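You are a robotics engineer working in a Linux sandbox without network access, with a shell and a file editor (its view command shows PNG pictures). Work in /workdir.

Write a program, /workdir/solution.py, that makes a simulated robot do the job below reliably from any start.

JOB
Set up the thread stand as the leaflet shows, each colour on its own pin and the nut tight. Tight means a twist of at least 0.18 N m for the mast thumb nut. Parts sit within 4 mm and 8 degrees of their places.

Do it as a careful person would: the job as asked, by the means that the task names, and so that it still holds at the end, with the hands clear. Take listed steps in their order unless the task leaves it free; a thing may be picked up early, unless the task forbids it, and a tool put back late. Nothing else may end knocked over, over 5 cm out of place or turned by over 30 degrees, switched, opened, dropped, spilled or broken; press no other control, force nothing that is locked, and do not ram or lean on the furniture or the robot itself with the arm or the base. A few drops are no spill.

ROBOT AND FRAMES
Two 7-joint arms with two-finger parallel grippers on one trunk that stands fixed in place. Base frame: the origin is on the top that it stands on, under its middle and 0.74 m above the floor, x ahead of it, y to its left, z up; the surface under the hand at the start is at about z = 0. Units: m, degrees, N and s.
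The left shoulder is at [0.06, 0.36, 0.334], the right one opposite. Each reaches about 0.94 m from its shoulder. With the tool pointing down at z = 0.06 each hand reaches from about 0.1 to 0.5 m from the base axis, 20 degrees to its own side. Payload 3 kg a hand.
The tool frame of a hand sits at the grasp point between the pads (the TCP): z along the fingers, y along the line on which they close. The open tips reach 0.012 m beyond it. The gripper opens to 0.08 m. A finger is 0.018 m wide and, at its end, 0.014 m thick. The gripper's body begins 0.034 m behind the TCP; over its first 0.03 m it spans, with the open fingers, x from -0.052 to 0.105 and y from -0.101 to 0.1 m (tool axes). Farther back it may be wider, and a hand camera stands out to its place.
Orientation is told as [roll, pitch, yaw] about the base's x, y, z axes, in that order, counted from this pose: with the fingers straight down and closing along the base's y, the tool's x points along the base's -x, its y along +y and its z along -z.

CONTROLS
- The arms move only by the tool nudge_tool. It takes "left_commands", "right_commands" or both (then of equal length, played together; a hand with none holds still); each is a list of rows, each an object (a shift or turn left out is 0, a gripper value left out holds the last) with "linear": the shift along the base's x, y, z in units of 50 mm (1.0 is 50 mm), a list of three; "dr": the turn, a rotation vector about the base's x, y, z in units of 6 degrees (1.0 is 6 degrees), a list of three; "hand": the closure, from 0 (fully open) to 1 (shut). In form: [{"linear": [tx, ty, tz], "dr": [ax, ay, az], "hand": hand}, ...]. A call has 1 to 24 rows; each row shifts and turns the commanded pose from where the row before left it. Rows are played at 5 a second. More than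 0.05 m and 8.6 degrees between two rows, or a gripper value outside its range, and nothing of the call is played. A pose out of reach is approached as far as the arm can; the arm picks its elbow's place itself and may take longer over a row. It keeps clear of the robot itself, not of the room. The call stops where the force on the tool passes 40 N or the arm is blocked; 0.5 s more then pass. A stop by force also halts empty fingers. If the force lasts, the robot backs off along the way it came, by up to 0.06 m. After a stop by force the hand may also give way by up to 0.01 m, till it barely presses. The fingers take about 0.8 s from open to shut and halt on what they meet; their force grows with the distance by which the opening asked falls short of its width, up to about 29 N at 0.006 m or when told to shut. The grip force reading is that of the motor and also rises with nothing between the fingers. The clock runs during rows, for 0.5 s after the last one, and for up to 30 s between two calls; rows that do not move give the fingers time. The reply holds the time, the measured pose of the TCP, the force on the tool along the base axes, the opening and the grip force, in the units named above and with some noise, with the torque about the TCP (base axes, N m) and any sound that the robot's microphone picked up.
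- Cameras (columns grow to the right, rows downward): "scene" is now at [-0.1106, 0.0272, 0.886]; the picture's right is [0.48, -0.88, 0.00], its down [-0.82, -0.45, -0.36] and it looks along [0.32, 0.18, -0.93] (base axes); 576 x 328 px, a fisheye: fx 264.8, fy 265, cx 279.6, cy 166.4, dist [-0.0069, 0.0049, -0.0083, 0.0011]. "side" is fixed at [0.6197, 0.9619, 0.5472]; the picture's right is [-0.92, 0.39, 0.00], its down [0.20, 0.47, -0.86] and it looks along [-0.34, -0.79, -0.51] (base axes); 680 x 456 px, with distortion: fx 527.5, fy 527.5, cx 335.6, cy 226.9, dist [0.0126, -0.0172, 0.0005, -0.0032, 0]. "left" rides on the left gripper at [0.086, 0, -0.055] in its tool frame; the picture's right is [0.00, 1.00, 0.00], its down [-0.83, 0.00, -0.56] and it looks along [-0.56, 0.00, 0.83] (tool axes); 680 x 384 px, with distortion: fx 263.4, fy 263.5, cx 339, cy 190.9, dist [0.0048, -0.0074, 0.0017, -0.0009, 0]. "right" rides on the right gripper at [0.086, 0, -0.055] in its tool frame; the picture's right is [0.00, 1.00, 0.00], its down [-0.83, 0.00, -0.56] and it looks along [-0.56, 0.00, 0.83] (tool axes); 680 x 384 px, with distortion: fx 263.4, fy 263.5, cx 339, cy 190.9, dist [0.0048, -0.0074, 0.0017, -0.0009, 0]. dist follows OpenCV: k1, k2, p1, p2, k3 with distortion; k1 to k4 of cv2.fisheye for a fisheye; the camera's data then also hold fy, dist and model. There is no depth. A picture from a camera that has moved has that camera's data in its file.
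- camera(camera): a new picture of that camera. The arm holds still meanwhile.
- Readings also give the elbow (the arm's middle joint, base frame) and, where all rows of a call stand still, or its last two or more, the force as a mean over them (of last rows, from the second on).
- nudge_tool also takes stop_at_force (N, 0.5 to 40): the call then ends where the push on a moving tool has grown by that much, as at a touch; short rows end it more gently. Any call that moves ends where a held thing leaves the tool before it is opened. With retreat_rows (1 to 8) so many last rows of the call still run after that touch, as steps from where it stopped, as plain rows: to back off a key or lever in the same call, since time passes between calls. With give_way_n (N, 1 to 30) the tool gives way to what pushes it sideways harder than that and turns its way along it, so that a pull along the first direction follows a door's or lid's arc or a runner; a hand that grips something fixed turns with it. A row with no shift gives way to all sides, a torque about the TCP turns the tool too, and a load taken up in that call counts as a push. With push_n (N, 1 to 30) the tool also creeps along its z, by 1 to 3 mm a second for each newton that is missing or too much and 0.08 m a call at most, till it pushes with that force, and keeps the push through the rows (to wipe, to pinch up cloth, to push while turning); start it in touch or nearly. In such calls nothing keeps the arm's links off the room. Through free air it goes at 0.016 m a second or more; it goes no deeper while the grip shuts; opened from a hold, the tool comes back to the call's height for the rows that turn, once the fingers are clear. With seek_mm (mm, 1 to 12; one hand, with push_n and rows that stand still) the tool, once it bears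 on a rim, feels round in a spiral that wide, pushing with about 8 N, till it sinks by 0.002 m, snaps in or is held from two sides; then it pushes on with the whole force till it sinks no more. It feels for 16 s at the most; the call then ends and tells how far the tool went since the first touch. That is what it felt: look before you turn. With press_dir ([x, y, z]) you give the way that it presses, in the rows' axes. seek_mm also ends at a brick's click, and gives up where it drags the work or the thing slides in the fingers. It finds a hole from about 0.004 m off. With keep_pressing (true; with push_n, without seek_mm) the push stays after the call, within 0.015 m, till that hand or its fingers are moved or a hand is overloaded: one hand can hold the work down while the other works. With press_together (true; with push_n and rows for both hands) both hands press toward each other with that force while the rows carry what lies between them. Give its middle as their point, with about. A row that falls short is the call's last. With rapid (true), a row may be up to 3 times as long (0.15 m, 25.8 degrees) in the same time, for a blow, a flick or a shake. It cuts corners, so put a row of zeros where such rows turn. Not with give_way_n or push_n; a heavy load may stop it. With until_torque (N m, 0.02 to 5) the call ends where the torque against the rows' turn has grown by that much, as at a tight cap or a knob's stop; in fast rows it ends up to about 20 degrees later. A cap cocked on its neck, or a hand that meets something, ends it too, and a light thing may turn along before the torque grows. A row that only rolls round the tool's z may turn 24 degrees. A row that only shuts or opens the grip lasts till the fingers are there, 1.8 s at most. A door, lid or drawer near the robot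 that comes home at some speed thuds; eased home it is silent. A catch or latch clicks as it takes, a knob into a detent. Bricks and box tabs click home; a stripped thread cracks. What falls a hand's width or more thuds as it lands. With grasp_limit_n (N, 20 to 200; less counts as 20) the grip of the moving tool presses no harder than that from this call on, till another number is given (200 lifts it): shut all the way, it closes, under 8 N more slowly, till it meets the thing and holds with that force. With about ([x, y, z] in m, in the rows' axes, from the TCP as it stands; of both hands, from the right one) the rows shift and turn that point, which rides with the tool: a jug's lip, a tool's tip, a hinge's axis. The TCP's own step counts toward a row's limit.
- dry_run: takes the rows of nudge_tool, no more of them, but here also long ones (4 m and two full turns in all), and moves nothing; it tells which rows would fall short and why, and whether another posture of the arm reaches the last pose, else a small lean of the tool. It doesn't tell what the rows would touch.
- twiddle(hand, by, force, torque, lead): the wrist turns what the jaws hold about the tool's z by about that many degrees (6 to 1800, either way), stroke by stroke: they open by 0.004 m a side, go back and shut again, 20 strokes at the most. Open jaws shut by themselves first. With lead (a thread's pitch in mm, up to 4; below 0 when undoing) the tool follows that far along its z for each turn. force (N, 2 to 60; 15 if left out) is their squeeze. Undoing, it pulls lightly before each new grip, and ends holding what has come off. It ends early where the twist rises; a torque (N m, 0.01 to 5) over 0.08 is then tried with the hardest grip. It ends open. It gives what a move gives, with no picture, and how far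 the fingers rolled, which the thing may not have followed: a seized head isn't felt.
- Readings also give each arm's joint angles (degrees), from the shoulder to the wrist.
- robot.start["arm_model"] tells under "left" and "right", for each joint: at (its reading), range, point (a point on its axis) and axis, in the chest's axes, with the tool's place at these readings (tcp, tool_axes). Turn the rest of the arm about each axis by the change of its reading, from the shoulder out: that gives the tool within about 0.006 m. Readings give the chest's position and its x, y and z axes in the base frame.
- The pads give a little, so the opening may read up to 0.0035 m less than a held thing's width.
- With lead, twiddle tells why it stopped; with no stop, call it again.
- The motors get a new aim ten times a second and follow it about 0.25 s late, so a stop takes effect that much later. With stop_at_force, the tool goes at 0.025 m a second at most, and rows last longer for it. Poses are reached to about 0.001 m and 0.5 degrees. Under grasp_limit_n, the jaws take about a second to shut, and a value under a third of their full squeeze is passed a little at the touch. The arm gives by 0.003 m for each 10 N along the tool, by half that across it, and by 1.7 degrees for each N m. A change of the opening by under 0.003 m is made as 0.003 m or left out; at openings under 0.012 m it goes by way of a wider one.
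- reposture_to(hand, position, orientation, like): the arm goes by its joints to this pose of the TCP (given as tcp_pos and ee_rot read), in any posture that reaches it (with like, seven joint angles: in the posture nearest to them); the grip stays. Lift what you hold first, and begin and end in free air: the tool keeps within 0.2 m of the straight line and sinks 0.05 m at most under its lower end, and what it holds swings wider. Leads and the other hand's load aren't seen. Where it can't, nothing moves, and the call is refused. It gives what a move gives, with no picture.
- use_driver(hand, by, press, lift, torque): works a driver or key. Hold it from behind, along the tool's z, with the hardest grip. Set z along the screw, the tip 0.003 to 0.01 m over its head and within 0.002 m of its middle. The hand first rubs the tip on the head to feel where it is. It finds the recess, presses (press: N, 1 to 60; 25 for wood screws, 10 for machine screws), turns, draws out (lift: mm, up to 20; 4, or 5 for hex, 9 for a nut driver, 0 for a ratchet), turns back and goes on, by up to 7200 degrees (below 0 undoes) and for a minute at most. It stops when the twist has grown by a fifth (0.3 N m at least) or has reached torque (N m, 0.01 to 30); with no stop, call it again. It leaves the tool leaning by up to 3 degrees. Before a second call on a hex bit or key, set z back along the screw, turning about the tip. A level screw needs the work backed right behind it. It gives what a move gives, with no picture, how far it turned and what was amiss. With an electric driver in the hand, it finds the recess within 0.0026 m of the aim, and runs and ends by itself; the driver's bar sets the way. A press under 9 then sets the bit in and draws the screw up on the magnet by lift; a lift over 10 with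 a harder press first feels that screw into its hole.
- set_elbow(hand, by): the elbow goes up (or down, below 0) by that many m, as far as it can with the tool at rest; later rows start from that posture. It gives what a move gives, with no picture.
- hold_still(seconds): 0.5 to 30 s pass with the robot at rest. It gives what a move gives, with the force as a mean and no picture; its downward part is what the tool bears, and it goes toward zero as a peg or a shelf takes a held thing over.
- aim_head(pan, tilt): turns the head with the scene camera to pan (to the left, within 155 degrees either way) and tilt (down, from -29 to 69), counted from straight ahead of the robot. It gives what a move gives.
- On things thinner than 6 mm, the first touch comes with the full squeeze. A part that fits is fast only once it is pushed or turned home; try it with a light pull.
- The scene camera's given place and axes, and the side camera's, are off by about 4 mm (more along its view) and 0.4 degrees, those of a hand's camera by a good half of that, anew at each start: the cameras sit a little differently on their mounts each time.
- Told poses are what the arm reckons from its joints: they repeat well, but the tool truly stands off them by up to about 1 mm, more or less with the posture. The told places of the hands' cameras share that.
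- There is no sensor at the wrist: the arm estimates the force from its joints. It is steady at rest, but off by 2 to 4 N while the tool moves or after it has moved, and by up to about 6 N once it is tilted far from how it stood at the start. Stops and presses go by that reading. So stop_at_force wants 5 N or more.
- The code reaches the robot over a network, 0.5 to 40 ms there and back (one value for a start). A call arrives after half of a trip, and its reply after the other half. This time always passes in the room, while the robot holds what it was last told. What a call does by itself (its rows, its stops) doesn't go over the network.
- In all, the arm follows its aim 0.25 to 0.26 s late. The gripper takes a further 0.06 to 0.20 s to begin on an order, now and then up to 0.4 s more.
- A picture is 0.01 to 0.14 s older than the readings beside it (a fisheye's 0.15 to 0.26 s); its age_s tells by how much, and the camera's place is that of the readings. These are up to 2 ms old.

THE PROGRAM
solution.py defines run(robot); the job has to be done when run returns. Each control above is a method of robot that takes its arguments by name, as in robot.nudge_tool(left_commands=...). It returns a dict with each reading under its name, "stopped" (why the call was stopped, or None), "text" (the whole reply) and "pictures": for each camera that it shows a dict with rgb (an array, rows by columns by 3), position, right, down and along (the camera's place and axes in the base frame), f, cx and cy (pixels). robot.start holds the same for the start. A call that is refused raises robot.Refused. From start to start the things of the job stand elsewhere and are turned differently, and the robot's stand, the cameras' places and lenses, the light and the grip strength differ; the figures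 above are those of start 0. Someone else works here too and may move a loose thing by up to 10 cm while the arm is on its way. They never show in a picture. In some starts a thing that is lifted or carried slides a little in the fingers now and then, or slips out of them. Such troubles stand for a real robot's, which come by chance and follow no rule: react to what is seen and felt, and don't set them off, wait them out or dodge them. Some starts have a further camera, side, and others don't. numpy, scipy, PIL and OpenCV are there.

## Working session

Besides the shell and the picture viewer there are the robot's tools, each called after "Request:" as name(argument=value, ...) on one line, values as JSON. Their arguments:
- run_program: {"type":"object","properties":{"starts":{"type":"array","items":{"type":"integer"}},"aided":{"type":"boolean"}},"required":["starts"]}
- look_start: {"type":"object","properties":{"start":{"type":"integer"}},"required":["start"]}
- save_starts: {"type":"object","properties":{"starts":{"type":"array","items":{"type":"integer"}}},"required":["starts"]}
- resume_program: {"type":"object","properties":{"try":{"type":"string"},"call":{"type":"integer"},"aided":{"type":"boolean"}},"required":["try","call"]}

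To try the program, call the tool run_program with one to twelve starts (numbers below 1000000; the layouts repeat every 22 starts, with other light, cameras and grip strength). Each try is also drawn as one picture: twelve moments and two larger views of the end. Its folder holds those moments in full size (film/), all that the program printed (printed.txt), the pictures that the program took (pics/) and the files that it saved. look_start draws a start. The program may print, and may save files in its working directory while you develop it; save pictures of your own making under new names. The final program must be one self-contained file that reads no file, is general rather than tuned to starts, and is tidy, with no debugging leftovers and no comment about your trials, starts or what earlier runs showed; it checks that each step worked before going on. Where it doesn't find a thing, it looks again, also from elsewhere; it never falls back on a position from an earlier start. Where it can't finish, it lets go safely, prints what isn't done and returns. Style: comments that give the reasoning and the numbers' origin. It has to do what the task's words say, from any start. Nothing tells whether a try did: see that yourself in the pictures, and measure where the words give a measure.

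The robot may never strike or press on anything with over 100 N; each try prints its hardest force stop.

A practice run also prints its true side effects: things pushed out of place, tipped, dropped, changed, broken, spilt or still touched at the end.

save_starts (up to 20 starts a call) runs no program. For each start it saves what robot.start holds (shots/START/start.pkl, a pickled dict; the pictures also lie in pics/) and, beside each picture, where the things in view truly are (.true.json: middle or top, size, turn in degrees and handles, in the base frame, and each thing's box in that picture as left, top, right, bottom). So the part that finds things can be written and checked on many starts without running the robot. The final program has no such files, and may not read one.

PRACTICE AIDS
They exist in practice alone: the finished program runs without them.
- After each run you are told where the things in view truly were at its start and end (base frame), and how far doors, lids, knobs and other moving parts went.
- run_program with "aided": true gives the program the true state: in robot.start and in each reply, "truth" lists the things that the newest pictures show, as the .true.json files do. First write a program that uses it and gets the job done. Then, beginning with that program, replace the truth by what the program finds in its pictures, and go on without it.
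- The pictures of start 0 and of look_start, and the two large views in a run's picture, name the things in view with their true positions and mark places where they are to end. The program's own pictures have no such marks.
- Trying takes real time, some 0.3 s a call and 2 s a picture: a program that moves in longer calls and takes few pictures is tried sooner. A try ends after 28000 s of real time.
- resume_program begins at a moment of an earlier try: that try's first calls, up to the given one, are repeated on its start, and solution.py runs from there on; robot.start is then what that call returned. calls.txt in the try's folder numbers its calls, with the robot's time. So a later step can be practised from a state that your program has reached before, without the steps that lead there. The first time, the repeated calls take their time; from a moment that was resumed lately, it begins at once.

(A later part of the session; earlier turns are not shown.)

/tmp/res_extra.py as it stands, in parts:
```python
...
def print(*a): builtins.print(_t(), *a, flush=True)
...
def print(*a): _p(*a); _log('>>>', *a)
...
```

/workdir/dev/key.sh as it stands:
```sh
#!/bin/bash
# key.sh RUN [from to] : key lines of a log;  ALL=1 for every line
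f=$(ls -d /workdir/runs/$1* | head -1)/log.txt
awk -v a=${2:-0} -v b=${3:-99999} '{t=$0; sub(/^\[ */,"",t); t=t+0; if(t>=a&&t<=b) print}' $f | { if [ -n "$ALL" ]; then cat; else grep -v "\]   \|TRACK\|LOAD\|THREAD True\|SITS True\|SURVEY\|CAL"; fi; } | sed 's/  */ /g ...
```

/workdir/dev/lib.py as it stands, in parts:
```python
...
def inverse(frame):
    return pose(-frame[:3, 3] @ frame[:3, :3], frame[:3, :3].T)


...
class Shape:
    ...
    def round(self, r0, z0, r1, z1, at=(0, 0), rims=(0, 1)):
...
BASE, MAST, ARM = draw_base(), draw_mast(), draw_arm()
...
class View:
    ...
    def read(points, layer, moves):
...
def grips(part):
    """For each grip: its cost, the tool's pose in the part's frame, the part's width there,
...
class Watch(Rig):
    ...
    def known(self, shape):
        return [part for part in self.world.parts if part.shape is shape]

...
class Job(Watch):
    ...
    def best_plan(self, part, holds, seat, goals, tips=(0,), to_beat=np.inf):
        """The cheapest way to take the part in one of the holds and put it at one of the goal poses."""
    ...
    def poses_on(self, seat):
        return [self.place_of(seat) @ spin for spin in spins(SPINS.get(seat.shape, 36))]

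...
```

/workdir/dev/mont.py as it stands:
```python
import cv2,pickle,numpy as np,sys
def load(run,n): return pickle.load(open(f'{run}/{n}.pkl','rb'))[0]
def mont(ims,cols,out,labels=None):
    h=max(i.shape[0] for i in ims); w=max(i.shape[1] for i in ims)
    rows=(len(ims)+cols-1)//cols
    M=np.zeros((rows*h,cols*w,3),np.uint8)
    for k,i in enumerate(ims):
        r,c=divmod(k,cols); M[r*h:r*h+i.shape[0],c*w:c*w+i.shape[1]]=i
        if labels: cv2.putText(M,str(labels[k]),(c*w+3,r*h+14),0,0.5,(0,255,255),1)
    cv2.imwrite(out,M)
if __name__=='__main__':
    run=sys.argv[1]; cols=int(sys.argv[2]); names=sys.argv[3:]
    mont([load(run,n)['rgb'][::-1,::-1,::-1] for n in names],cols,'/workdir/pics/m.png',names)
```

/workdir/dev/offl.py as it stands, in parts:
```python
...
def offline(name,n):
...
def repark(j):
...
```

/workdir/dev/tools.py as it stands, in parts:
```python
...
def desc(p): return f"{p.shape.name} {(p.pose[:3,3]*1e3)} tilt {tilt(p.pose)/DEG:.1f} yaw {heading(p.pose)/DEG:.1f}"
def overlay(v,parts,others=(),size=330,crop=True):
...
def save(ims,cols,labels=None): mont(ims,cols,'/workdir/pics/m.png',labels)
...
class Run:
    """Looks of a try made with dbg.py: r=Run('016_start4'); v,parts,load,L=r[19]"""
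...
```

```bash
cd /workdir/dev; ALL=1 W=200 ./key.sh 041_start176 780 1045 | grep -v "repos\|  look \|Elsewhere" | sed 's/stop_at_force=7//; s/stopped in row \([0-9]*\).*/STOP\1/' | head -130
```

```text
[ 787.4 1 c1 p0] nudge r 1.7s [448.4 -4.6 343.5] [ -0.3 0.6 111.4] F[-2.3 0.1 -1.5] gap 79.8 
[ 791.5 1 c4 p1] look 1
[ 794.9 1 c7 p2] look 2
[ 799.3 1 c10 p3] look 3
[ 799.3 17 c10 p3] PLAN right mast [495.6 -11.9 17.2] tilt 93.2 yaw -24.2 s0.79 -> STAGE cost 8.4
[ 816.5 17 c11 p3] nudge r 17.2s [407.4 66. 193.6] [ 0. -0.2 -60. ] F[-0.9 -0.2 -1.3] gap 28.8 
[ 821.8 17 c14 p4] look 4
[ 826.8 17 c15 p4] nudge r 5.0s [485.1 27.2 108.6] [-13.5 0. 101.9] F[ 0.1 -0.1 -1. ] gap 28.8  
[ 831.7 17 c16 p4] nudge r 4.9s [485.2 26.5 49.1] [-13. 0.5 101.9] F[-0.2 -0.1 -1.5] gap 28.8  
[ 831.7 17 c17 p5] look 5
[ 834.1 17 c18 p5] nudge r 2.4s [485.4 28.1 29.2] [-16.5 0. 102.3] F[ 0.2 -0.8 -1.1] gap 28.8  
[ 835.6 17 c19 p5] nudge r 1.5s [485.5 28.8 31.1] [-16.6 -0.1 102.3] F[-1.7 -0.4 4.4] gap 13.4 
[ 842.0 17 c20 p5] nudge r 6.4s [486.1 27.6 165.6] [-16.5 0.1 102.3] F[ 0.5 1.1 -2. ] gap 13.2 stop_at_force=20 
[ 842.0 17 c20 p5] TOOK mast [499.5 -11.7 151.4] tilt 93.4 yaw -14.2 s0.76 gap 13.2 lean 93
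[ 843.2 17 c21 p5] nudge r 1.2s [486.1 27.3 180.6] [-16.5 0.1 102.3] F[-0.2 0.2 -3.4] gap 13.2 
[ 847.3 17 c24 p6] look 6
[ 852.3 17 c25 p6] nudge r 5.0s [331.5 -56. 119.9] [-13.9 -0.1 12.2] F[ 0.6 0. -1.8] gap 13.2  
[ 857.2 17 c26 p6] nudge r 4.9s [331.9 -55.7 60.1] [-13.9 -0.1 12.2] F[-0.7 -0.4 -1.3] gap 13.2  
[ 858.5 17 c27 p6] nudge r 1.3s [332.7 -55.2 54.6] [-13.9 -0.1 12.2] F[-1.3 -0.3 -1.1] gap 13.2  
[ 861.2 17 c28 p6] nudge r 2.7s [331.7 -54.8 38.5] [-14.4 -0.4 11.7] F[-0.5 0.6 0. ] gap 13.2  
[ 862.5 17 c29 p6] nudge r 1.3s [331.9 -54.8 37.4] [-14.4 -0.4 11.7] F[-0.9 0.1 0.4] gap 29.2 
[ 864.6 17 c30 p6] nudge r 2.1s [331.6 -55.1 67.6] [-14.4 -0.4 11.7] F[-1.5 0.9 -0.3] gap 29.2  
[ 864.6 17 c30 p6] PLAN right mast [292.2 -67.3 25.3] tilt 92.9 yaw -109.8 s0.76 -> mast cost 9.0
[ 866.1 17 c31 p6] nudge r 1.5s [331.6 -55.1 67.5] [-14.4 -0.4 11.7] F[-1.5 0.8 -0.3] gap 25.2 
[ 867.9 17 c32 p6] nudge r 1.8s [331.8 -55.2 172.9] [-14.4 -0.4 11.7] F[-2.8 -0.4 -2.5] gap 25.2 
[ 870.4 17 c35 p7] look 7
[ 870.4 17 c35 p7] >>> Once more: things have changed round a mast.
[ 870.4 17 c35 p7] PLAN right mast [291.2 -69.4 10.8] tilt 85.8 yaw -31.6 s0.86 -> mast cost 7.5
[ 873.2 17 c38 p8] look 8
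[ 878.2 17 c39 p8] nudge r 5.0s [447.7 -38.7 104.7] [-4. 25.2 9.3] F[-1. -0.1 -1.4] gap 25.2  
[ 882.5 17 c40 p8] nudge r 4.3s [447.4 -38.9 54.1] [-3.9 24.4 9.1] F[ 0. 0.3 -1.4] gap 25.2  
[ 882.5 17 c41 p9] look 9
[ 885.5 18 c42 p9] nudge r 3.0s [446.3 -39.2 26.3] [-4. 25.4 9.1] F[-2.6 1.2 -1.4] gap 25.2  
[ 886.9 18 c43 p9] nudge r 1.4s [446.2 -38.9 26.4] [-3.6 25.8 9.3] F[-2.6 0.1 -1.4] gap 13.4 
[ 893.3 18 c44 p9] nudge r 6.4s [448.6 -37.7 164.6] [-3.6 25.6 9.3] F[-0.8 -1.6 -2.8] gap 13.4 stop_at_force=20 
[ 893.3 18 c44 p9] TOOK mast [292.1 -68.8 143.4] tilt 85.6 yaw -26.7 s0.82 gap 13.4 lean 60
[ 894.6 18 c45 p9] nudge r 1.3s [448.3 -37.6 180. ] [-3.6 25.6 9.3] F[-1.1 -1.1 -2.6] gap 13.4 
[ 904.4 18 c51 p9] nudge r 2.1s [333.1 125.2 308.4] [ -0.7 -59.9 137.5] F[-4.8 -1.5 -2.2] gap 13.4  
[ 904.4 18 c52 p10] look 10
[ 904.4 18 c52 p10] LOAD 10 0.84 hold [ -9.2 -0.4 160.5] [-0.1 0.7 -0. ] moved [ 0.6 0.5 -1.5] 
[ 904.4 18 c52 p10] TRACK [10] base [347.4 153.6 -0.3] tilt 0.3 yaw 1.5 s0.80 | 
[ 906.6 18 c53 p10] nudge r 2.2s [353.1 146.4 309.8] [ -0.7 -59.9 137.5] F[-4.1 -2.2 -2.3] gap 13.4  
[ 907.7 18 c54 p10] nudge r 1.1s [354.1 146.2 309.7] [ -1. -61. 137.1] F[-3.5 -2.8 -2.1] gap 13.4  
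[ 912.6 18 c55 p10] nudge r 4.9s [354.1 146.4 250.2] [ -1. -61. 137.2] F[-2.7 0.7 -4.1] gap 13.4  
[ 915.8 18 c56 p10] nudge r 3.2s [354.7 146.2 217.5] [ -0.4 -60.6 137.2] F[-3.7 -0.3 -4. ] gap 13.4  
[ 915.8 18 c57 p11] look 11
[ 915.8 18 c57 p11] LOAD 11 0.94 hold [-11.4 -0.1 158.5] [-0.3 2.6 0.1] moved [ 0.6 0.7 -4.9] 
[ 915.8 18 c57 p11] TRACK [10, 11] base [347.4 153.6 -0.3] tilt 0.3 yaw 1.5 s0.80 | 
[ 916.9 18 c58 p11] nudge r 1.1s [355.1 145.2 217.9] [ -1. -62.8 137.2] F[-2.8 -1.4 -3.3] gap 13.4  
[ 918.1 18 c59 p11] nudge r 1.2s [355.3 144.2 215.8] [ -1.1 -62.8 137.2] F[-3.5 -1.7 -3.1] gap 13.4  
[ 918.1 18 c60 p12] look 12
[ 918.1 18 c60 p12] LOAD 12 0.89 hold [-12.6 0.1 157.4] [-0.3 3.8 0.2] moved [ 0.9 0.8 -7.3] 
[ 918.1 18 c60 p12] TRACK [10, 12] base [347.4 153.6 -0.3] tilt 0.3 yaw 1.5 s0.80 | 
[ 919.9 18 c61 p12] nudge r 1.8s [356.9 143.9 205.8] [ -0.8 -63.5 137.5] F[-3.1 -3.1 -3.5] gap 13.4  
[ 921.3 18 c62 p12] nudge r 1.4s [356.7 144.6 202.5] [ -0.7 -63.5 137.5] F[-3.3 -3.1 -1.9] gap 13.4  STOP5
[ 923.0 18 c63 p12] hold_ r 1.7s [356.9 144.5 202.5] [ -0.7 -63.6 137.4] F[-3.1 -2.8 -1.7] gap 13.4 seconds=1.2 
[ 923.0 18 c63 p12] THREAD False height 31.4 entry 32
[ 923.0 18 c63 p12] >>> The mast has met the rim of its seat.
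[ 924.4 18 c64 p12] nudge r 1.4s [355.7 143.1 214.7] [ -1.4 -63.9 138. ] F[-3.8 -1.7 -4.7] gap 13.4  
[ 925.5 18 c65 p12] nudge r 1.1s [356.5 144.2 215.5] [ -1.4 -63.8 137.5] F[-4. -1.1 -4.4] gap 13.4  
[ 925.5 18 c66 p13] look 13
[ 925.5 18 c66 p13] LOAD 13 0.97 hold [-12.9 -0.1 156.4] [-0.3 4.8 0.2] moved [ 1.2 1. -9.7] 
[ 925.5 18 c66 p13] TRACK [10, 13] base [347.4 153.6 -0.3] tilt 0.3 yaw 1.5 s0.80 | 
[ 927.3 18 c67 p13] nudge r 1.8s [358.6 142.3 205. ] [ -1.7 -64.9 138.3] F[-4.1 -1.3 -3. ] gap 13.4  
[ 928.7 18 c68 p13] nudge r 1.4s [359.3 142.5 202.6] [ -1.8 -64.8 138.4] F[-4.1 -2. -2.9] gap 13.4  STOP4
[ 930.4 18 c69 p13] hold_ r 1.7s [359.3 142.4 202.6] [ -1.8 -64.9 138.4] F[-4. -1.9 -2.8] gap 13.4 seconds=1.2 
[ 930.4 18 c69 p13] THREAD False height 32.5 entry 32
[ 930.4 18 c69 p13] >>> The mast has met the rim of its seat.
[ 931.8 18 c70 p13] nudge r 1.4s [356.1 143.2 213.4] [ -1.7 -64.9 137.8] F[-4.2 -1.8 -4. ] gap 13.4  
[ 933.0 18 c71 p13] nudge r 1.2s [357.1 143.7 214.5] [ -1.7 -64.9 137.8] F[-4.5 -2. -3.8] gap 13.4  
[ 933.0 18 c72 p14] look 14
[ 933.0 18 c72 p14] LOAD 14 0.97 hold [-13.9 -0.2 155.3] [-0.3 6. 0.3] moved [ 1.4 1.2 -12.2] 
[ 933.0 18 c72 p14] TRACK [10, 14] base [347.4 153.6 -0.3] tilt 0.3 yaw 1.5 s0.80 | 
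[ 934.7 18 c73 p14] nudge r 1.7s [354.8 144.8 204.5] [ -1.1 -65.6 137.9] F[-3.8 -1.9 -4.4] gap 13.4  
[ 936.1 18 c74 p14] nudge r 1.4s [354.9 145.3 201.9] [ -1.1 -65.6 137.9] F[-3.5 -2.4 -3. ] gap 13.4  STOP4
[ 937.8 18 c75 p14] hold_ r 1.7s [354.9 145.2 201.9] [ -1.1 -65.6 137.9] F[-3.5 -2.3 -3.1] gap 13.4 seconds=1.2 
[ 937.8 18 c75 p14] THREAD False height 32.8 entry 32
[ 937.8 18 c75 p14] >>> The mast has met the rim of its seat.
[ 939.2 18 c76 p14] nudge r 1.4s [356.8 143.3 212.5] [ -0.8 -66.3 137.6] F[-2.8 -1.9 -4.7] gap 13.4  
[ 940.3 18 c77 p14] nudge r 1.1s [358.2 142.5 213.2] [ -1.8 -66. 138.1] F[-3.6 -1. -4.4] gap 13.4  
[ 940.3 18 c78 p15] look 15
[ 940.3 18 c78 p15] LOAD 15 0.95 hold [-14.5 -0.3 153.9] [-0.6 6.5 0. ] moved [ 0.6 1.1 -13.5] 
[ 940.3 18 c78 p15] TRACK [10, 15] base [347.4 153.6 -0.3] tilt 0.3 yaw 1.5 s0.80 | 
[ 942.1 18 c79 p15] nudge r 1.8s [355.8 141.2 202.6] [ -1.7 -66.6 137.7] F[-3.1 -1.5 -3.2] gap 13.4  
[ 943.2 18 c80 p15] nudge r 1.1s [356.1 141.3 201.8] [ -2. -66.6 137.9] F[-2.3 -1.7 -2.9] gap 13.4  STOP3
[ 944.9 18 c81 p15] hold_ r 1.7s [356. 141.3 201.9] [ -1.9 -66.6 137.8] F[-2.5 -1.4 -3.2] gap 13.4 seconds=1.2 
[ 944.9 18 c81 p15] THREAD False height 34.3 entry 32
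[ 944.9 18 c81 p15] >>> The mast has met the rim of its seat.
[ 946.2 18 c82 p15] nudge r 1.3s [357.8 142.4 212.1] [ -1.8 -66.6 137.7] F[-2.7 -2. -2.7] gap 13.4  
[ 947.4 18 c83 p15] nudge r 1.2s [357.8 143.1 211.3] [ -1.8 -66.6 137.7] F[-2.6 -1.5 -2.6] gap 13.4  
[ 947.4 18 c84 p16] look 16
[ 947.4 18 c84 p16] LOAD 16 0.94 hold [-14.8 -0.2 152.7] [-0.8 7.1 -0.1] moved [ 0.1 1.1 -15.1] 
[ 947.4 18 c84 p16] TRACK [10, 16] base [347.4 153.6 -0.3] tilt 0.3 yaw 1.5 s0.80 | 
[ 949.1 18 c85 p16] nudge r 1.7s [360.4 144.4 201.8] [ -1.6 -67.3 137.5] F[-1.4 -3.1 0.5] gap 13.4  
[ 950.2 18 c86 p16] nudge r 1.1s [360.6 144.4 201.8] [ -1.4 -67.2 137.4] F[-1.8 -2.9 -0.8] gap 13.4  STOP3
[ 952.0 18 c87 p16] hold_ r 1.8s [360.6 144.4 201.8] [ -1.4 -67.3 137.3] F[-1.9 -2.8 -1.3] gap 13.4 seconds=1.2 
[ 952.0 18 c87 p16] THREAD False height 35.5 entry 32
[ 952.0 18 c87 p16] >>> The mast has met the rim of its seat.
[ 953.2 18 c88 p16] nudge r 1.2s [357.8 142.2 209.7] [ -1.3 -67.3 137.3] F[-3.6 -1.5 -2.6] gap 13.4  
[ 954.4 18 c89 p16] nudge r 1.2s [357.8 142.2 210.3] [ -1.3 -67.3 137.3] F[-3.8 -1.6 -2.3] gap 13.4  
[ 954.4 18 c90 p17] look 17
[ 954.4 18 c90 p17] LOAD 17 0.97 hold [-15.1 -0. 152.3] [-1.1 7.3 -0.2] moved [ 0. 1. -15.5] 
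[ 954.4 18 c90 p17] TRACK [10, 17] base [347.4 153.6 -0.3] tilt 0.3 yaw 1.5 s0.80 | 
[ 956.1 18 c91 p17] nudge r 1.7s [362. 139.4 201.9] [ -1.3 -67.3 136.8] F[-4.2 -0.3 -1.8] gap 13.4  
[ 958.0 18 c92 p17] nudge r 1.9s [360.8 140.1 192.5] [ -1.6 -67.2 136.6] F[-6.6 -0.4 -2.3] gap 13.4  
[ 959.4 18 c93 p17] nudge r 1.4s [361. 139.6 187.9] [ -1.8 -66.9 137.1] F[-4.8 -2.4 0.4] gap 13.4  STOP4
[ 961.1 18 c94 p17] hold_ r 1.7s [361.4 139.5 188.2] [ -1.6 -67. 136.9] F[-6.6 -0.6 -2.5] gap 13.4 seconds=1.2 
[ 962.1 18 c95 p17] nudge r 1.0s [361.5 140. 187.9] [ -1.5 -66.9 136.8] F[-5.9 -2.5 0.9] gap 13.4 stop_at_force=12 give_way_n=3 STOP3
[ 963.8 18 c96 p17] hold_ r 1.7s [361.4 139.9 187.9] [ -1.6 -66.9 136.9] F[-5.7 -2.3 0.1] gap 13.4 seconds=1.2 
[ 963.8 18 c96 p17] THREAD False height 21.7 entry 32
[ 963.8 18 c96 p17] >>> The mast has met the rim of its seat.
[ 965.6 18 c97 p17] nudge r 1.8s [358.4 142.1 210. ] [ -1.2 -67.4 136.9] F[-4. -3. -3.2] gap 13.4  
[ 966.8 18 c98 p17] nudge r 1.2s [358.4 142.1 210. ] [ -1.2 -67.4 136.9] F[-3.9 -3. -3. ] gap 13.4  
[ 966.8 18 c99 p18] look 18
[ 966.8 18 c99 p18] LOAD 18 0.96 hold [-15.3 -0.2 152.1] [-1.2 7.4 -0.3] moved [ -0.2 1.3 -15.5] 
[ 966.8 18 c99 p18] TRACK [10, 18] base [347.4 153.6 -0.3] tilt 0.3 yaw 1.5 s0.80 | 
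[ 968.5 18 c100 p18] nudge r 1.7s [355.1 145.6 201.7] [ -2. -67.9 137. ] F[-2.4 -2.3 0.1] gap 13.4  
[ 969.6 18 c101 p18] nudge r 1.1s [355.5 145.6 201.7] [ -2. -67.7 137.1] F[-1.5 -2.4 -1.4] gap 13.4  STOP3
[ 971.4 18 c102 p18] hold_ r 1.8s [354.7 145.3 201.8] [ -2.2 -67.7 137.2] F[-1.5 -2.3 -2. ] gap 13.4 seconds=1.2 
[ 971.4 18 c102 p18] THREAD False height 36.0 entry 32
[ 971.4 18 c102 p18] >>> The mast has met the rim of its seat.
[ 972.8 18 c103 p18] nudge r 1.4s [354.2 145.6 213.5] [ -2. -67.7 137.1] F[-2.5 -1. -3. ] gap 13.4  
[ 972.8 18 c103 p18] >>> Once more: the mast does not go on.
[ 972.8 18 c103 p18] >>> Once more: the right arm finds no way there.
[ 972.8 18 c103 p18] >>> Once more: the right arm finds no way there.
[ 974.6 19 c104 p18] nudge r 1.8s [354.7 146. 303.1] [ -2. -67.7 137.1] F[-4.5 -3.6 -2.6] gap 13.4 
[ 983.5 19 c111 p19] look 19
[ 988.5 19 c112 p19] nudge r 5.0s [437.5 -40.4 121.5] [-4.8 18.6 9.5] F[-0.2 -0.5 -2.4] gap 13.4  
[ 993.4 19 c113 p19] nudge r 4.9s [436.9 -40. 61.3] [-4.8 18.6 9.5] F[-2.2 -0.5 -3.3] gap 13.4  
[ 995.4 19 c114 p19] nudge r 2.0s [437.4 -40.3 48.4] [-4.8 18.5 9.5] F[-1. 1.4 -1. ] gap 13.4  
```

```bash
cd /workdir/dev; export OMP_NUM_THREADS=1; ls ../runs/041_start176/pics | wc -l; ls ../runs/041_start176/pics | head -8; cat > /tmp/m5.py <<'EOF'
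from tools import *
r=Run('041_start176')
ims=[];lab=[]
for n in (10,11,13,17):
    v,parts,load,l=r[n]
    nxt=r.L[n+1]['hold'];load.pose=l['tool']@inverse(nxt)
    ims.append(overlay(v,[load]+[p for p in parts if p.shape is BASE],crop=False));lab.append(str(n))
save(ims,2,lab)
EOF
PYTHONPATH=$PYTHONPATH:. python3 /tmp/m5.py;  ALL=1 W=170 ./key.sh 041_start176 1000 1160 | grep  "LOAD\|TOOK\|>>>\|THREAD\|PLAN\|hold_\|SITS"
```

```text
182
1001_right.json
1001_right.png
1004_right.json
1004_right.png
1016_right.json
1016_right.png
483_right.json
483_right.png
[1001.7 19 c117 p19] PLAN right mast [288.9 -70.1 6.7] tilt 86.0 yaw -30.1 s0.96 -> mast cost 9.5
[1014.1 19 c123 p21] >>> Once more: things have changed round a mast.
[1014.1 19 c123 p21] PLAN right mast [283.8 -73.8 8.4] tilt 86.4 yaw -38.4 s0.85 -> mast cost 8.7
[1038.8 19 c133 p23] TOOK mast [283.6 -74.1 146. ] tilt 86.4 yaw -42.8 s0.90 gap 13.4 lean 45
[1041.6 19 c135 p23] hold_ r 1.7s [440.5 -41.4 180.2] [-6.6 41.5 6.5] F[-4.1 -0.2 -1.8] gap 0.0 seconds=1.2 
[1043.1 19 c136 p23] >>> Once more: the mast has slipped out of the fingers.
[1056.3 29 c147 p26] PLAN right mast [329.6 -86.6 15.1] tilt 89.9 yaw -73.8 s0.68 -> mast cost 9.3
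[1080.8 29 c154 p28] >>> Once more: things have changed round a mast.
[1080.8 29 c154 p28] PLAN right mast [327.5 -87.5 7.2] tilt 85.9 yaw -29.4 s0.83 -> mast cost 7.7
[1103.8 29 c163 p30] TOOK mast [327.3 -87.6 145.3] tilt 86.2 yaw -35.9 s0.83 gap 13.7 lean 60
[1112.3 29 c169 p31] LOAD 31 0.86 hold [ -9.9 -0.1 159.2] [-0. 1.2 0.3] moved [-0.4 0.9 -2.4] 
[1123.7 29 c174 p32] LOAD 32 0.93 hold [-10.9 -0.4 159.2] [0.1 2.7 0.6] moved [ 1.3 1.7 -5.1] 
[1128.4 30 c177 p32] hold_ r 1.7s [355.2 146.2 203. ] [ -1.2 -63. 138.1] F[-4.1 -2.1 -1.3] gap 13.7 seconds=1.2 
[1128.4 30 c177 p32] THREAD False height 30.1 entry 32
[1128.4 30 c177 p32] >>> The mast has met the rim of its seat.
[1131.0 30 c180 p33] LOAD 33 0.98 hold [-12.7 -0.2 156.9] [0.1 4.5 0.7] moved [ 1.1 1.7 -8.9] 
[1133.3 30 c183 p34] LOAD 34 0.90 hold [ -9.9 -0.6 160. ] [-0. 1.2 0.2] moved [ 0.5 1. -2.2] 
[1135.6 30 c186 p35] LOAD 35 0.88 hold [-10.5 -0.6 159.2] [0. 2.4 0.5] moved [ 1.2 1.6 -4.8] 
[1140.8 30 c189 p35] hold_ r 1.7s [356.6 143.9 203. ] [ -1. -62.7 137.8] F[-4.8 -1.6 -2.3] gap 13.7 seconds=1.2 
[1140.8 30 c189 p35] THREAD False height 30.1 entry 32
[1140.8 30 c189 p35] >>> The mast has met the rim of its seat.
[1143.4 30 c192 p36] LOAD 36 0.94 hold [-11.9 -0.2 156.8] [0.1 3.9 0.7] moved [ 0.5 1.6 -8.2] 
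[1145.7 30 c195 p37] LOAD 37 0.88 hold [-12.7 -0.4 155.5] [0.2 4.8 0.8] moved [ 0.2 2. -10.1] 
[1152.1 30 c198 p37] THREAD True height 1.3 entry 32
[1157.8 30 c201 p38] SITS True [38] mast [347.4 153.5 13.7] tilt 0.3 yaw 46.5 s0.84 off [-0. -0.1 -0. ] 
[1157.8 43 c201 p38] PLAN right cone [345.8 331.1 8.7] tilt 0.1 yaw -0.2 s0.80 -> green cone cost 7.0
```

View /workdir/pics/m.png

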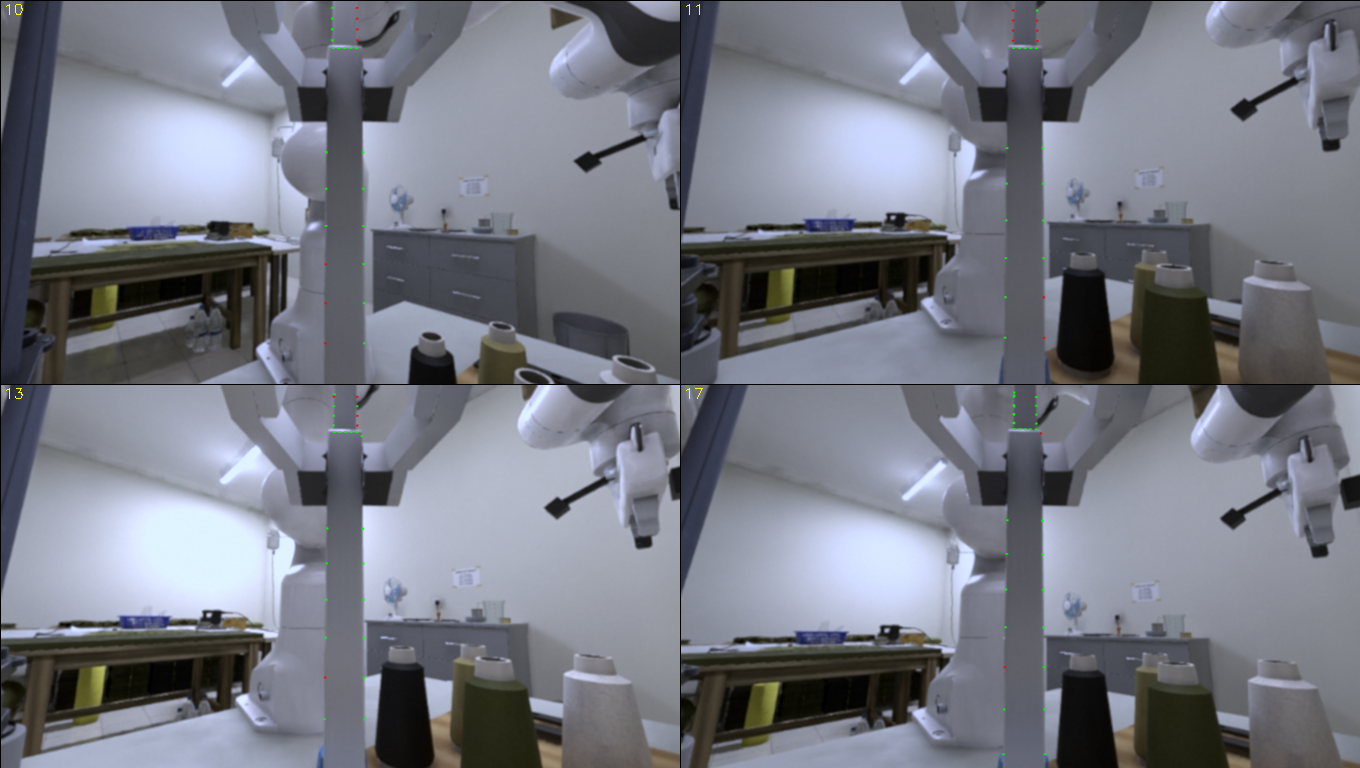

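```bash
cd /workdir/dev; export OMP_NUM_THREADS=1; cat > /tmp/m6.py <<'EOF'
exec(open('offl.py').read())
for n in (8,29):
    r,j=offline('039_start176',91);repark(j)
    r2=Run('041_start176');m=j.known(MAST)[0];m.pose=[p for p in r2[n][1] if p.shape is MAST][0].pose;print(desc(m))
    seat=[s for s in j.seats if s.shape is MAST][0]
    for g in grips(m):
        lean=np.degrees(np.arctan2(-g[1][0,2],-g[1][2,2]))
        pl=j.best_plan(m,[g],seat,j.poses_on(seat))
        if pl: print('  h',round(g[1][2,3]*1e3),'lean',round(lean),'grip',round(g[0],1),pl.hand,round(pl.cost,1))
EOF
PYTHONPATH=$PYTHONPATH:. python3 /tmp/m6.py; cat src/5_arm.py | sed -n 1,45p
```

```text
park left [460. 640. 280.] [ 35.  -6.   0. 134.  -0.  52.  35.]
park right [ 440. -560.  280.] [-28. -17.  -0. 145.  -0.  52. -28.]
mast [291.2 -69.4  10.8] tilt 85.8 yaw -31.6
  h 160 lean -60 grip 1.0 left 5.7
  h 135 lean 60 grip 2.0 left 7.4
  h 135 lean -60 grip 2.0 left 7.9
park left [460. 640. 280.] [ 35.  -6.   0. 134.  -0.  52.  35.]
park right [ 440. -560.  280.] [-28. -17.  -0. 145.  -0.  52. -28.]
mast [327.5 -87.5   7.2] tilt 85.9 yaw -29.4
  h 160 lean -60 grip 1.0 left 7.5
  h 135 lean -60 grip 2.0 right 9.5
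# ---------------------------------------------------------------------- arms

# Balls that wrap the links: (joint that carries it, x, y, z from the shoulder, radius), with all
# joints at 0 and so the arm straight up. They follow the arm's published outline.
LINK_BALLS = np.array([
    (0, 0, 0, -.17, .06), (0, 0, -.02, -.09, .06), (0, 0, -.07, 0, .06), (1, 0, .07, 0, .06),
    (1, 0, 0, 0, .06), (1, 0, .025, .08, .06), (1, 0, 0, .15, .06), (2, 0, 0, .21, .058),
    (2, .035, .015, .265, .06), (2, .0825, .055, .316, .058), (3, .0825, -.055, .316, .058),
    (3, .0825, 0, .316, .058), (3, .035, -.015, .37, .06), (3, 0, 0, .42, .058),
    (4, 0, 0, .47, .058), (4, 0, .045, .52, .052), (4, 0, .08, .58, .04), (4, 0, .085, .64, .042),
    (4, 0, .075, .70, .056), (5, 0, .01, .70, .055), (5, -.045, 0, .70, .052),
    (5, -.088, 0, .665, .05), (5, -.088, 0, .715, .05)])
# The same for the flange and, roughly, the hand: (x, y, z, radius) in the tool's frame.
HAND_BALLS = np.array([
    (0, 0, -.135, .047), (0, .06, -.125, .034), (0, -.066, -.067, .04), (0, -.022, -.067, .04),
    (0, .022, -.067, .04), (0, .066, -.067, .04), (.086, 0, -.062, .022), (.055, 0, -.08, .015),
    (-.03, 0, -.065, .028), (0, -.045, -.01, .022), (0, .045, -.01, .022)])
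RADII = np.r_[LINK_BALLS[:, 4], HAND_BALLS[:, 3]]
TRUNK, MOVING, WRIST, WRIST_CENTRE = slice(0, 8), slice(2, None), slice(17, None), 19  # of these balls
LINKS = slice(7, len(LINK_BALLS) + 2)  # the hand itself is checked by the finer model below


def shell(low, high, spacing):
    """Points on a box: close together on the side of the fingers, wider apart on the others."""
    def grid(gap):
        lines = [np.linspace(a, b, int(np.ceil((b - a) / gap)) + 1) for a, b in zip(low, high)]
        return np.stack(np.meshgrid(*lines), axis=-1).reshape(-1, 3)

    fine, coarse = grid(spacing), grid(1.5 * spacing)
    walls = (coarse[:, :2] == low[:2]).any(axis=1) | (coarse[:, :2] == high[:2]).any(axis=1)
    return np.r_[fine[fine[:, 2] == high[2]], coarse[walls & (coarse[:, 2] < high[2])]]


# The palm, its hub, the rear block, the camera's strut and the camera, as felt against a pin, plus
# 2 mm. The points are too close for a pin to pass between.
BODY = np.r_[shell((-.022, -.102, -.095), (.022, .102, -.034), .007),
             shell((-.032, -.035, -.11), (.032, .035, -.05), .009),
             shell((-.054, -.022, -.095), (-.034, .022, -.043), .009),
             shell((.034, -.012, -.095), (.074, .012, -.068), .009),
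             shell((.074, -.02, -.09), (.106, .02, -.053), .009)]


def hand_points(gap):
    finger = np.array([(x, gap / 2 + share * (0.0171 - 0.26 * z), z) for x in (-.0095, 0, .0095)
                       for share in (0, 0.5, 1) for z in np.linspace(-0.034, 0.012, 7)])
```

```bash
cd /workdir/dev; ALL=1 W=190 ./key.sh 041_start176 1095 1160 | grep -v "repos\|  look \|TRACK" | sed 's/stop_at_force=7//; s/stopped in row \([0-9]*\).*/STOP\1/'; sed -n 60,249p src/3_vision.py
```

```text
[1095.9 29 c161 p30] nudge r 2.8s [482.3 -52.9 26.5] [-4.7 25.6 10.2] F[-1.9 0. -1.3] gap 24.6  
[1097.4 29 c162 p30] nudge r 1.5s [482.3 -52.9 26.5] [-4.7 25.5 10.2] F[-2.2 0. -0.7] gap 13.7 
[1103.8 29 c163 p30] nudge r 6.4s [483.2 -51.7 164.4] [-4.7 25.9 10.2] F[-2.1 -0.1 -3.6] gap 13.7 stop_at_force=20 
[1103.8 29 c163 p30] TOOK mast [327.3 -87.6 145.3] tilt 86.2 yaw -35.9 s0.83 gap 13.7 lean 60
[1105.0 29 c164 p30] nudge r 1.2s [482.7 -51.6 179.4] [-4.7 25.9 10.2] F[-1. 0.8 -1.6] gap 13.7 
[1112.3 29 c168 p30] nudge r 2.1s [332.9 124.6 308.3] [ 0.3 -60.6 136.3] F[-4.8 -1.6 -3.3] gap 13.7  
[1112.3 29 c169 p31] look 31
[1112.3 29 c169 p31] LOAD 31 0.86 hold [ -9.9 -0.1 159.2] [-0. 1.2 0.3] moved [-0.4 0.9 -2.4] 
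[1114.6 29 c170 p31] nudge r 2.3s [353.8 147.5 309.7] [ 0. -59.9 136.5] F[-5.1 -3.4 -3.7] gap 13.7  
[1115.7 29 c171 p31] nudge r 1.1s [354.6 146.1 309.8] [ -0.7 -61.9 137.2] F[-5.3 -2.9 -2.9] gap 13.7  
[1120.6 29 c172 p31] nudge r 4.9s [354.5 145.9 249.8] [ -0.2 -61.4 136.7] F[-3.2 -1.8 -3.1] gap 13.7  
[1123.7 29 c173 p31] nudge r 3.1s [354.5 145.6 216.8] [ -0.7 -61.8 137.3] F[-3.7 -1.9 -2.5] gap 13.7  
[1123.7 29 c174 p32] look 32
[1123.7 29 c174 p32] LOAD 32 0.93 hold [-10.9 -0.4 159.2] [0.1 2.7 0.6] moved [ 1.3 1.7 -5.1] 
[1125.3 30 c175 p32] nudge r 1.6s [355.4 145.9 207.8] [ -1.1 -62.9 138.1] F[-4.6 -1.6 -4. ] gap 13.7  
[1126.7 30 c176 p32] nudge r 1.4s [355.2 146.2 203. ] [ -1.2 -63. 138.1] F[-3.9 -2.1 -1.1] gap 13.7  STOP4
[1128.4 30 c177 p32] hold_ r 1.7s [355.2 146.2 203. ] [ -1.2 -63. 138.1] F[-4.1 -2.1 -1.3] gap 13.7 seconds=1.2 
[1128.4 30 c177 p32] THREAD False height 30.1 entry 32
[1128.4 30 c177 p32] >>> The mast has met the rim of its seat.
[1129.9 30 c178 p32] nudge r 1.5s [355.6 145.3 216.5] [ -0.9 -62.9 137.4] F[-4.3 -2.3 -3.7] gap 13.7  
[1131.0 30 c179 p32] nudge r 1.1s [355.4 145.1 217.1] [ -1.6 -63.3 138.5] F[-3.6 -1.9 -4.3] gap 13.7  
[1131.0 30 c180 p33] look 33
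[1131.0 30 c180 p33] LOAD 33 0.98 hold [-12.7 -0.2 156.9] [0.1 4.5 0.7] moved [ 1.1 1.7 -8.9] 
[1132.2 30 c181 p33] nudge r 1.2s [356. 143.4 217.3] [ -1.8 -64.7 138.2] F[-2.6 -2.2 -3.7] gap 13.7  
[1133.3 30 c182 p33] nudge r 1.1s [357.5 143.6 214.9] [ -0.8 -64.9 137.8] F[-2.8 -1.8 -3.4] gap 13.7  
[1133.3 30 c183 p34] look 34
[1133.3 30 c183 p34] LOAD 34 0.90 hold [ -9.9 -0.6 160. ] [-0. 1.2 0.2] moved [ 0.5 1. -2.2] 
[1134.5 30 c184 p34] nudge r 1.2s [354.2 146.3 216.8] [ -0.8 -61.8 137.5] F[-4.5 -1.1 -3.7] gap 13.7  
[1135.6 30 c185 p34] nudge r 1.1s [355.2 146.6 218.3] [ -0.1 -61.4 136.4] F[-4.5 -1. -4.2] gap 13.7  
[1135.6 30 c186 p35] look 35
[1135.6 30 c186 p35] LOAD 35 0.88 hold [-10.5 -0.6 159.2] [0. 2.4 0.5] moved [ 1.2 1.6 -4.8] 
[1137.4 30 c187 p35] nudge r 1.8s [356.5 143.6 208.3] [ -1. -62.7 137.7] F[-5.3 -1. -3.1] gap 13.7  
[1139.1 30 c188 p35] nudge r 1.7s [356.5 143.9 203. ] [ -1. -62.7 137.8] F[-4.8 -1.7 -2.2] gap 13.7  STOP6
[1140.8 30 c189 p35] hold_ r 1.7s [356.6 143.9 203. ] [ -1. -62.7 137.8] F[-4.8 -1.6 -2.3] gap 13.7 seconds=1.2 
[1140.8 30 c189 p35] THREAD False height 30.1 entry 32
[1140.8 30 c189 p35] >>> The mast has met the rim of its seat.
[1142.3 30 c190 p35] nudge r 1.5s [355. 145.6 216.9] [ -1. -62.7 137.7] F[-4.5 -1.9 -4. ] gap 13.7  
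[1143.4 30 c191 p35] nudge r 1.1s [355. 145.6 216.8] [ -1. -62.7 137.7] F[-4.3 -1.8 -3.9] gap 13.7  
[1143.4 30 c192 p36] look 36
[1143.4 30 c192 p36] LOAD 36 0.94 hold [-11.9 -0.2 156.8] [0.1 3.9 0.7] moved [ 0.5 1.6 -8.2] 
[1144.6 30 c193 p36] nudge r 1.2s [356.3 145.1 217.1] [ -1.5 -64.8 138.2] F[-4. -1.8 -3.6] gap 13.7  
[1145.7 30 c194 p36] nudge r 1.1s [355.4 144.3 213.9] [ -0.8 -64.3 137.6] F[-2.9 -1.2 -3.2] gap 13.7  
[1145.7 30 c195 p37] look 37
[1145.7 30 c195 p37] LOAD 37 0.88 hold [-12.7 -0.4 155.5] [0.2 4.8 0.8] moved [ 0.2 2. -10.1] 
[1147.5 30 c196 p37] nudge r 1.8s [355.4 145.9 204.7] [ -1.5 -64.7 138.2] F[-3.9 -2.3 -2.8] gap 13.7  
[1149.4 30 c197 p37] nudge r 1.9s [355.1 145.8 195.7] [ -1.3 -64.7 138.1] F[-4. -2.3 -3.2] gap 13.7  
[1152.1 30 c198 p37] nudge r 2.7s [355.7 145.8 170.6] [ -1.4 -64.7 138.1] F[-4.4 -2.2 -3. ] gap 13.7  
[1152.1 30 c198 p37] THREAD True height 1.3 entry 32
[1153.4 30 c199 p37] nudge r 1.3s [355.7 145.8 170.5] [ -1.4 -64.7 138.1] F[-4.3 -2.1 -2.1] gap 24.6 
[1157.8 30 c200 p37] nudge r 4.4s [355.5 145.7 258.6] [ -1.4 -64.7 138.1] F[-5.7 -3.2 -2.4] gap 24.6 stop_at_force=12 
[1157.8 30 c201 p38] look 38
[1157.8 30 c201 p38] SITS True [38] mast [347.4 153.5 13.7] tilt 0.3 yaw 46.5 s0.84 off [-0. -0.1 -0. ] 
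[1157.8 43 c201 p38] PLAN right cone [345.8 331.1 8.7] tilt 0.1 yaw -0.2 s0.80 -> green cone cost 7.0
        if seen.any():
            seen[seen] = ~hidden(points[seen], frame[:3, 3], np.r_[solids, self.screens])
        return seen

    def colours(self, points):
        pixels = np.round(self.pixels(carry(inverse(self.pose), points))).astype(int)
        return self.image[pixels[:, 1], pixels[:, 0]]

    def outline(self, part):
        """The part's edges that it does not hide itself: their points, and normals in the picture."""
        frame = self.pose
        eye = carry(inverse(part.pose), frame[None, :3, 3])[0]
        points, tangents = part.shape.edges(eye)
        shown = ~hidden(points, eye, np.array(part.shape.solids))
        to_camera = inverse(frame) @ part.pose
        local, ahead = carry(to_camera, points[shown]), tangents[shown] @ to_camera[:3, :3].T
        along = unit(ahead[:, :2] * local[:, 2:] - local[:, :2] * ahead[:, 2:])
        return carry(frame, local), np.c_[along[:, 1], -along[:, 0]]

    def find_edges(self, pixels, normals, reach):
        """For each point, the offset along its normal of the likeliest edge, and how clear that is."""
        steps = np.arange(-reach - 1, reach + 1.01, 0.5)
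        tangents = normals[:, ::-1] * [-1, 1]
        lines = pixels[:, None] + steps[:, None] * normals[:, None]
        rows = [cv2.remap(self.image, (lines + side * tangents[:, None]).astype(np.float32), None,
                          cv2.INTER_LINEAR, borderMode=cv2.BORDER_REPLICATE) for side in (-1, 0, 1)]
        profile = sum(rows) / 3
        slope = np.linalg.norm(profile[:, 2:] - profile[:, :-2], axis=2)
        askew = np.linalg.norm(rows[2] - rows[0], axis=2)[:, 2:-2] / 2  # an edge that crosses ours
        before, here, after = slope[:, :-2], slope[:, 1:-1], slope[:, 2:]
        clear = (here - askew) / self.clear_step(profile[:, 2:-2])
        clear = np.maximum(clear, 0) * ((here >= after) & (here > before))
        steps = steps[2:-2]
        best = (np.sqrt(clear) * np.exp(-(steps / reach) ** 2)).argmax(axis=1)
        pick = np.arange(len(best)), best
        bend = np.minimum((before - 2 * here + after)[pick], -1e-6)
        offsets = steps[best] + np.clip(0.25 * (before - after)[pick] / bend, -0.5, 0.5)
        return offsets, ramp(clear[pick], 0.25, 1)

    def search_layers(self):
        """Maps of the edges in each direction, followed by maps of the parts' colours."""
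        if self.layers is None:
            image = cv2.GaussianBlur(self.image, (0, 0), 0.6)
            dy, dx = np.gradient(image, axis=(0, 1))
            bright = self.clear_step(image)
            xx, xy, yy = (dx * dx).sum(2), (dx * dy).sum(2), (dy * dy).sum(2)
            slopes = [np.sqrt(np.maximum(c * c * xx + 2 * c * s * xy + s * s * yy, 0)) / bright
                      for c, s in zip(np.cos(np.arange(BINS) * np.pi / BINS), np.sin(np.arange(BINS) * np.pi / BINS))]
            layers = []
            for index, slope in enumerate(slopes):
                edge = ramp(slope - 1.2 * slopes[index - BINS // 2], 0.2, 1).astype(np.float32)
                edge = cv2.GaussianBlur(edge, (0, 0), 0.7)
                layers.append(edge - 0.5 * cv2.blur(edge, (15, 15)))  # clutter matches anything
            layers += [likeness(image, colour, self.light) for colour in COLOURS]
            self.layers = np.array(layers, np.float16)
        return self.layers


COLOURS = ('red', 'blue', 'dark', 'pale')


def likeness(rgb, colour, light):
    """0 to 1. Ratios are used, with room for casts of 15 %; light is the bright table's level."""
    red, green, blue = np.moveaxis(rgb, -1, 0)
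    if colour == 'red':  # wood has red - green = green - blue
        return ramp((red - 2 * green + blue) / (red + green + 20), 0.06, 0.16) * ramp(red / (green + 5), 1.1, 1.3)
    if colour == 'blue':
        return ramp((blue - (red + green) / 2) / (blue + 20), 0.12, 0.25)
    grey = ramp((rgb.max(axis=-1) - rgb.min(axis=-1)) / (rgb.max(axis=-1) + 30), 0.42, 0.28)
    level = rgb.mean(axis=-1) / light
    return grey * (ramp(level, 0.95, 0.7) if colour == 'dark' else ramp(level, 0.25, 0.45))


def slide(view, part, reach, step):
    """Scores of the part's match at level shifts of up to reach from its place."""
    layers, to_camera = view.search_layers(), inverse(view.pose)
    line = np.arange(-reach, reach + step / 2, step)
    shifts = np.stack(np.meshgrid(line, line, [0]), axis=-1).reshape(-1, 3)
    moves = (shifts @ to_camera[:3, :3].T).astype(np.float32)

    def read(points, layer, moves):
        local = carry(to_camera, points).astype(np.float32)[:, None] + moves
        depth = np.maximum(local[..., 2], 1e-3)
        u, v = (local[..., k] / depth * np.float32(view.focal[k]) + np.float32(view.centre[k] + 0.5) for k in (0, 1))
        inside = (u > 3) & (v > 3) & (u < view.size[0] - 3) & (v < view.size[1] - 3)
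        index = (layer * view.size[1] + v.astype(int)) * view.size[0] + u.astype(int)
        values = layers.ravel()[index * inside] * inside
        return values.sum(axis=0, dtype=float) / np.maximum(inside.sum(axis=0), max(1, 0.7 * len(points)))

    scores = np.ones(len(shifts))
    if part.shape.colour:
        spots = carry(part.pose, part.shape.spots)
        spots = spots[~hidden(spots, view.pose[:3, 3], part.solids())]
        if len(spots):
            scores = ramp(read(spots, BINS + COLOURS.index(part.shape.colour), moves), 0.2, 0.7)
    likely = scores > 0.5
    if likely.any():
        points, normals = view.outline(part)
        bins = np.round(np.arctan2(normals[:, 1], normals[:, 0]) / np.pi * BINS).astype(int) % BINS
        every = 1 + len(points) // 90
        scores[likely] *= read(points[::every], bins[::every, None], moves[likely])
    return shifts, scores * likely


def matches(part, view, reach, solids):
    """Seen edge points of the part, their normals, offsets to the picture's edges, and clearness."""
    points, normals = view.outline(part)
    seen = view.sees(points, solids)
    points, normals = points[seen], normals[seen]
    if len(points) == 0:
        return points, normals, np.zeros(0), np.zeros(0), 0.0
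    pixels = view.pixels(carry(inverse(view.pose), points))
    return (points, normals, *view.find_edges(pixels, normals, reach), seen.mean())


def in_the_way(part, view, others):
    """The solids of those other parts that may hide some of this one."""
    eye = view.pose[:3, 3]

    def cone_of(thing):
        line = thing.middle - eye
        size = np.hypot(thing.shape.radius, thing.shape.height / 2) * 1.2
        return unit(line), np.arcsin(min(1, size / np.linalg.norm(line)))

    line, width = cone_of(part)
    cones = [(other, *cone_of(other)) for other in others if other is not part]
    return solids_of([other for other, to, wide in cones if angle_between(line, to) < width + wide])


def fit(part, views, others, spread, reaches=(4, 3, 2, 2), prior=None, camera=None):
    """Move the part (and a camera's offset, if one is given) till its edges lie on the pictures'.

    spread holds how far the part may stray from the prior pose: three shifts
    and three turns, in the base's axes or, after a matrix, in that one's.
    """
    prior = part.pose.copy() if prior is None else prior
    axes = np.kron(np.eye(2), spread[0] if len(spread) == 2 else np.eye(3))
    stiff = np.zeros((13, 13))
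    stiff[:6, :6] = axes / np.array(spread[1] if len(spread) == 2 else spread) ** 2 @ axes.T
    stiff[6:12, 6:12] = np.diag(1 / np.repeat([3 * MM, 0.3 * DEG], 3) ** 2)  # the told error of a mount
    # Round edges make a part seem up to 0.3 mm larger or smaller; that must not pass for a change of distance.
    stiff[12, 12] = (max(part.shape.radius, part.shape.height / 2) / (0.3 * MM)) ** 2
    screens = [in_the_way(part, view, others) for view in views]
    for reach in reaches:
        rows, errors, weights = [np.zeros((0, 13))], [np.zeros(0)], [np.zeros(0)]
        for view, solids in zip(views, screens):
            points, normals, offsets, clear, _ = matches(part, view, reach, solids)
            frame = view.pose
            local = carry(inverse(frame), points)
            pull = normals * view.focal / local[:, 2:]
            pull = np.c_[pull, -(pull * local[:, :2]).sum(axis=1) / local[:, 2]]  # pixels for each m
            outer = pull @ frame[:3, :3].T
            mount = -np.c_[pull, np.cross(local, pull)] * (view.camera is camera)
            swell = (outer * (points - part.middle)).sum(axis=1)
            rows.append(np.c_[outer, np.cross(points - part.pose[:3, 3], outer), mount, swell])
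            errors.append(offsets)
            # Errors of about 0.3 px are shared along an edge: a view counts as 25 points at most.
            weights.append(clear / 0.3 ** 2 / max(1, clear.sum() / 25))
        rows, errors, weights = map(np.concatenate, (rows, errors, weights))
        strayed = np.r_[part.pose[:3, 3] - prior[:3, 3], turn_of(part.pose[:3, :3] @ prior[:3, :3].T),
                        camera.offset if camera else np.zeros(6), 0]
        step = np.zeros(13)
        for scale in reach * np.array([0.6, 0.35, 0.25, 0.2, 0.2]):
            robust = rows.T * (weights / (1 + ((errors - rows @ step) / scale) ** 2))
            step = np.linalg.solve(robust @ rows + stiff, robust @ errors - stiff @ strayed)
        part.pose = pose(part.pose[:3, 3] + step[:3], turn(step[3:6]) @ part.pose[:3, :3])
        if camera:
            camera.offset = camera.offset + step[6:12]


def support(part, views, others, slack=0.8):
    """The share of the part's visible edges that the pictures confirm within slack pixels,
    lowered where its colour is wrong; and how much of it they show, in whole views."""
    scores, shares, tints = [], [], []
    for view in views:
        solids = in_the_way(part, view, others)
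        _, _, offsets, clear, share = matches(part, view, 2, solids)
        if share < 0.15:
            continue
        scores.append(np.mean(clear * ramp(abs(offsets), 1.5 * slack, 0.5 * slack)))
        shares.append(share)
        if part.shape.colour:
            spots = carry(part.pose, part.shape.spots)
            spots = spots[view.sees(spots, np.r_[solids, part.solids()])]
            tints.extend(likeness(view.colours(spots), part.shape.colour, view.light))
    if not scores:
        return 0.0, 0.0
    return np.average(scores, weights=shares) * (ramp(np.mean(tints), 0.1, 0.6) if tints else 1), sum(shares)
```

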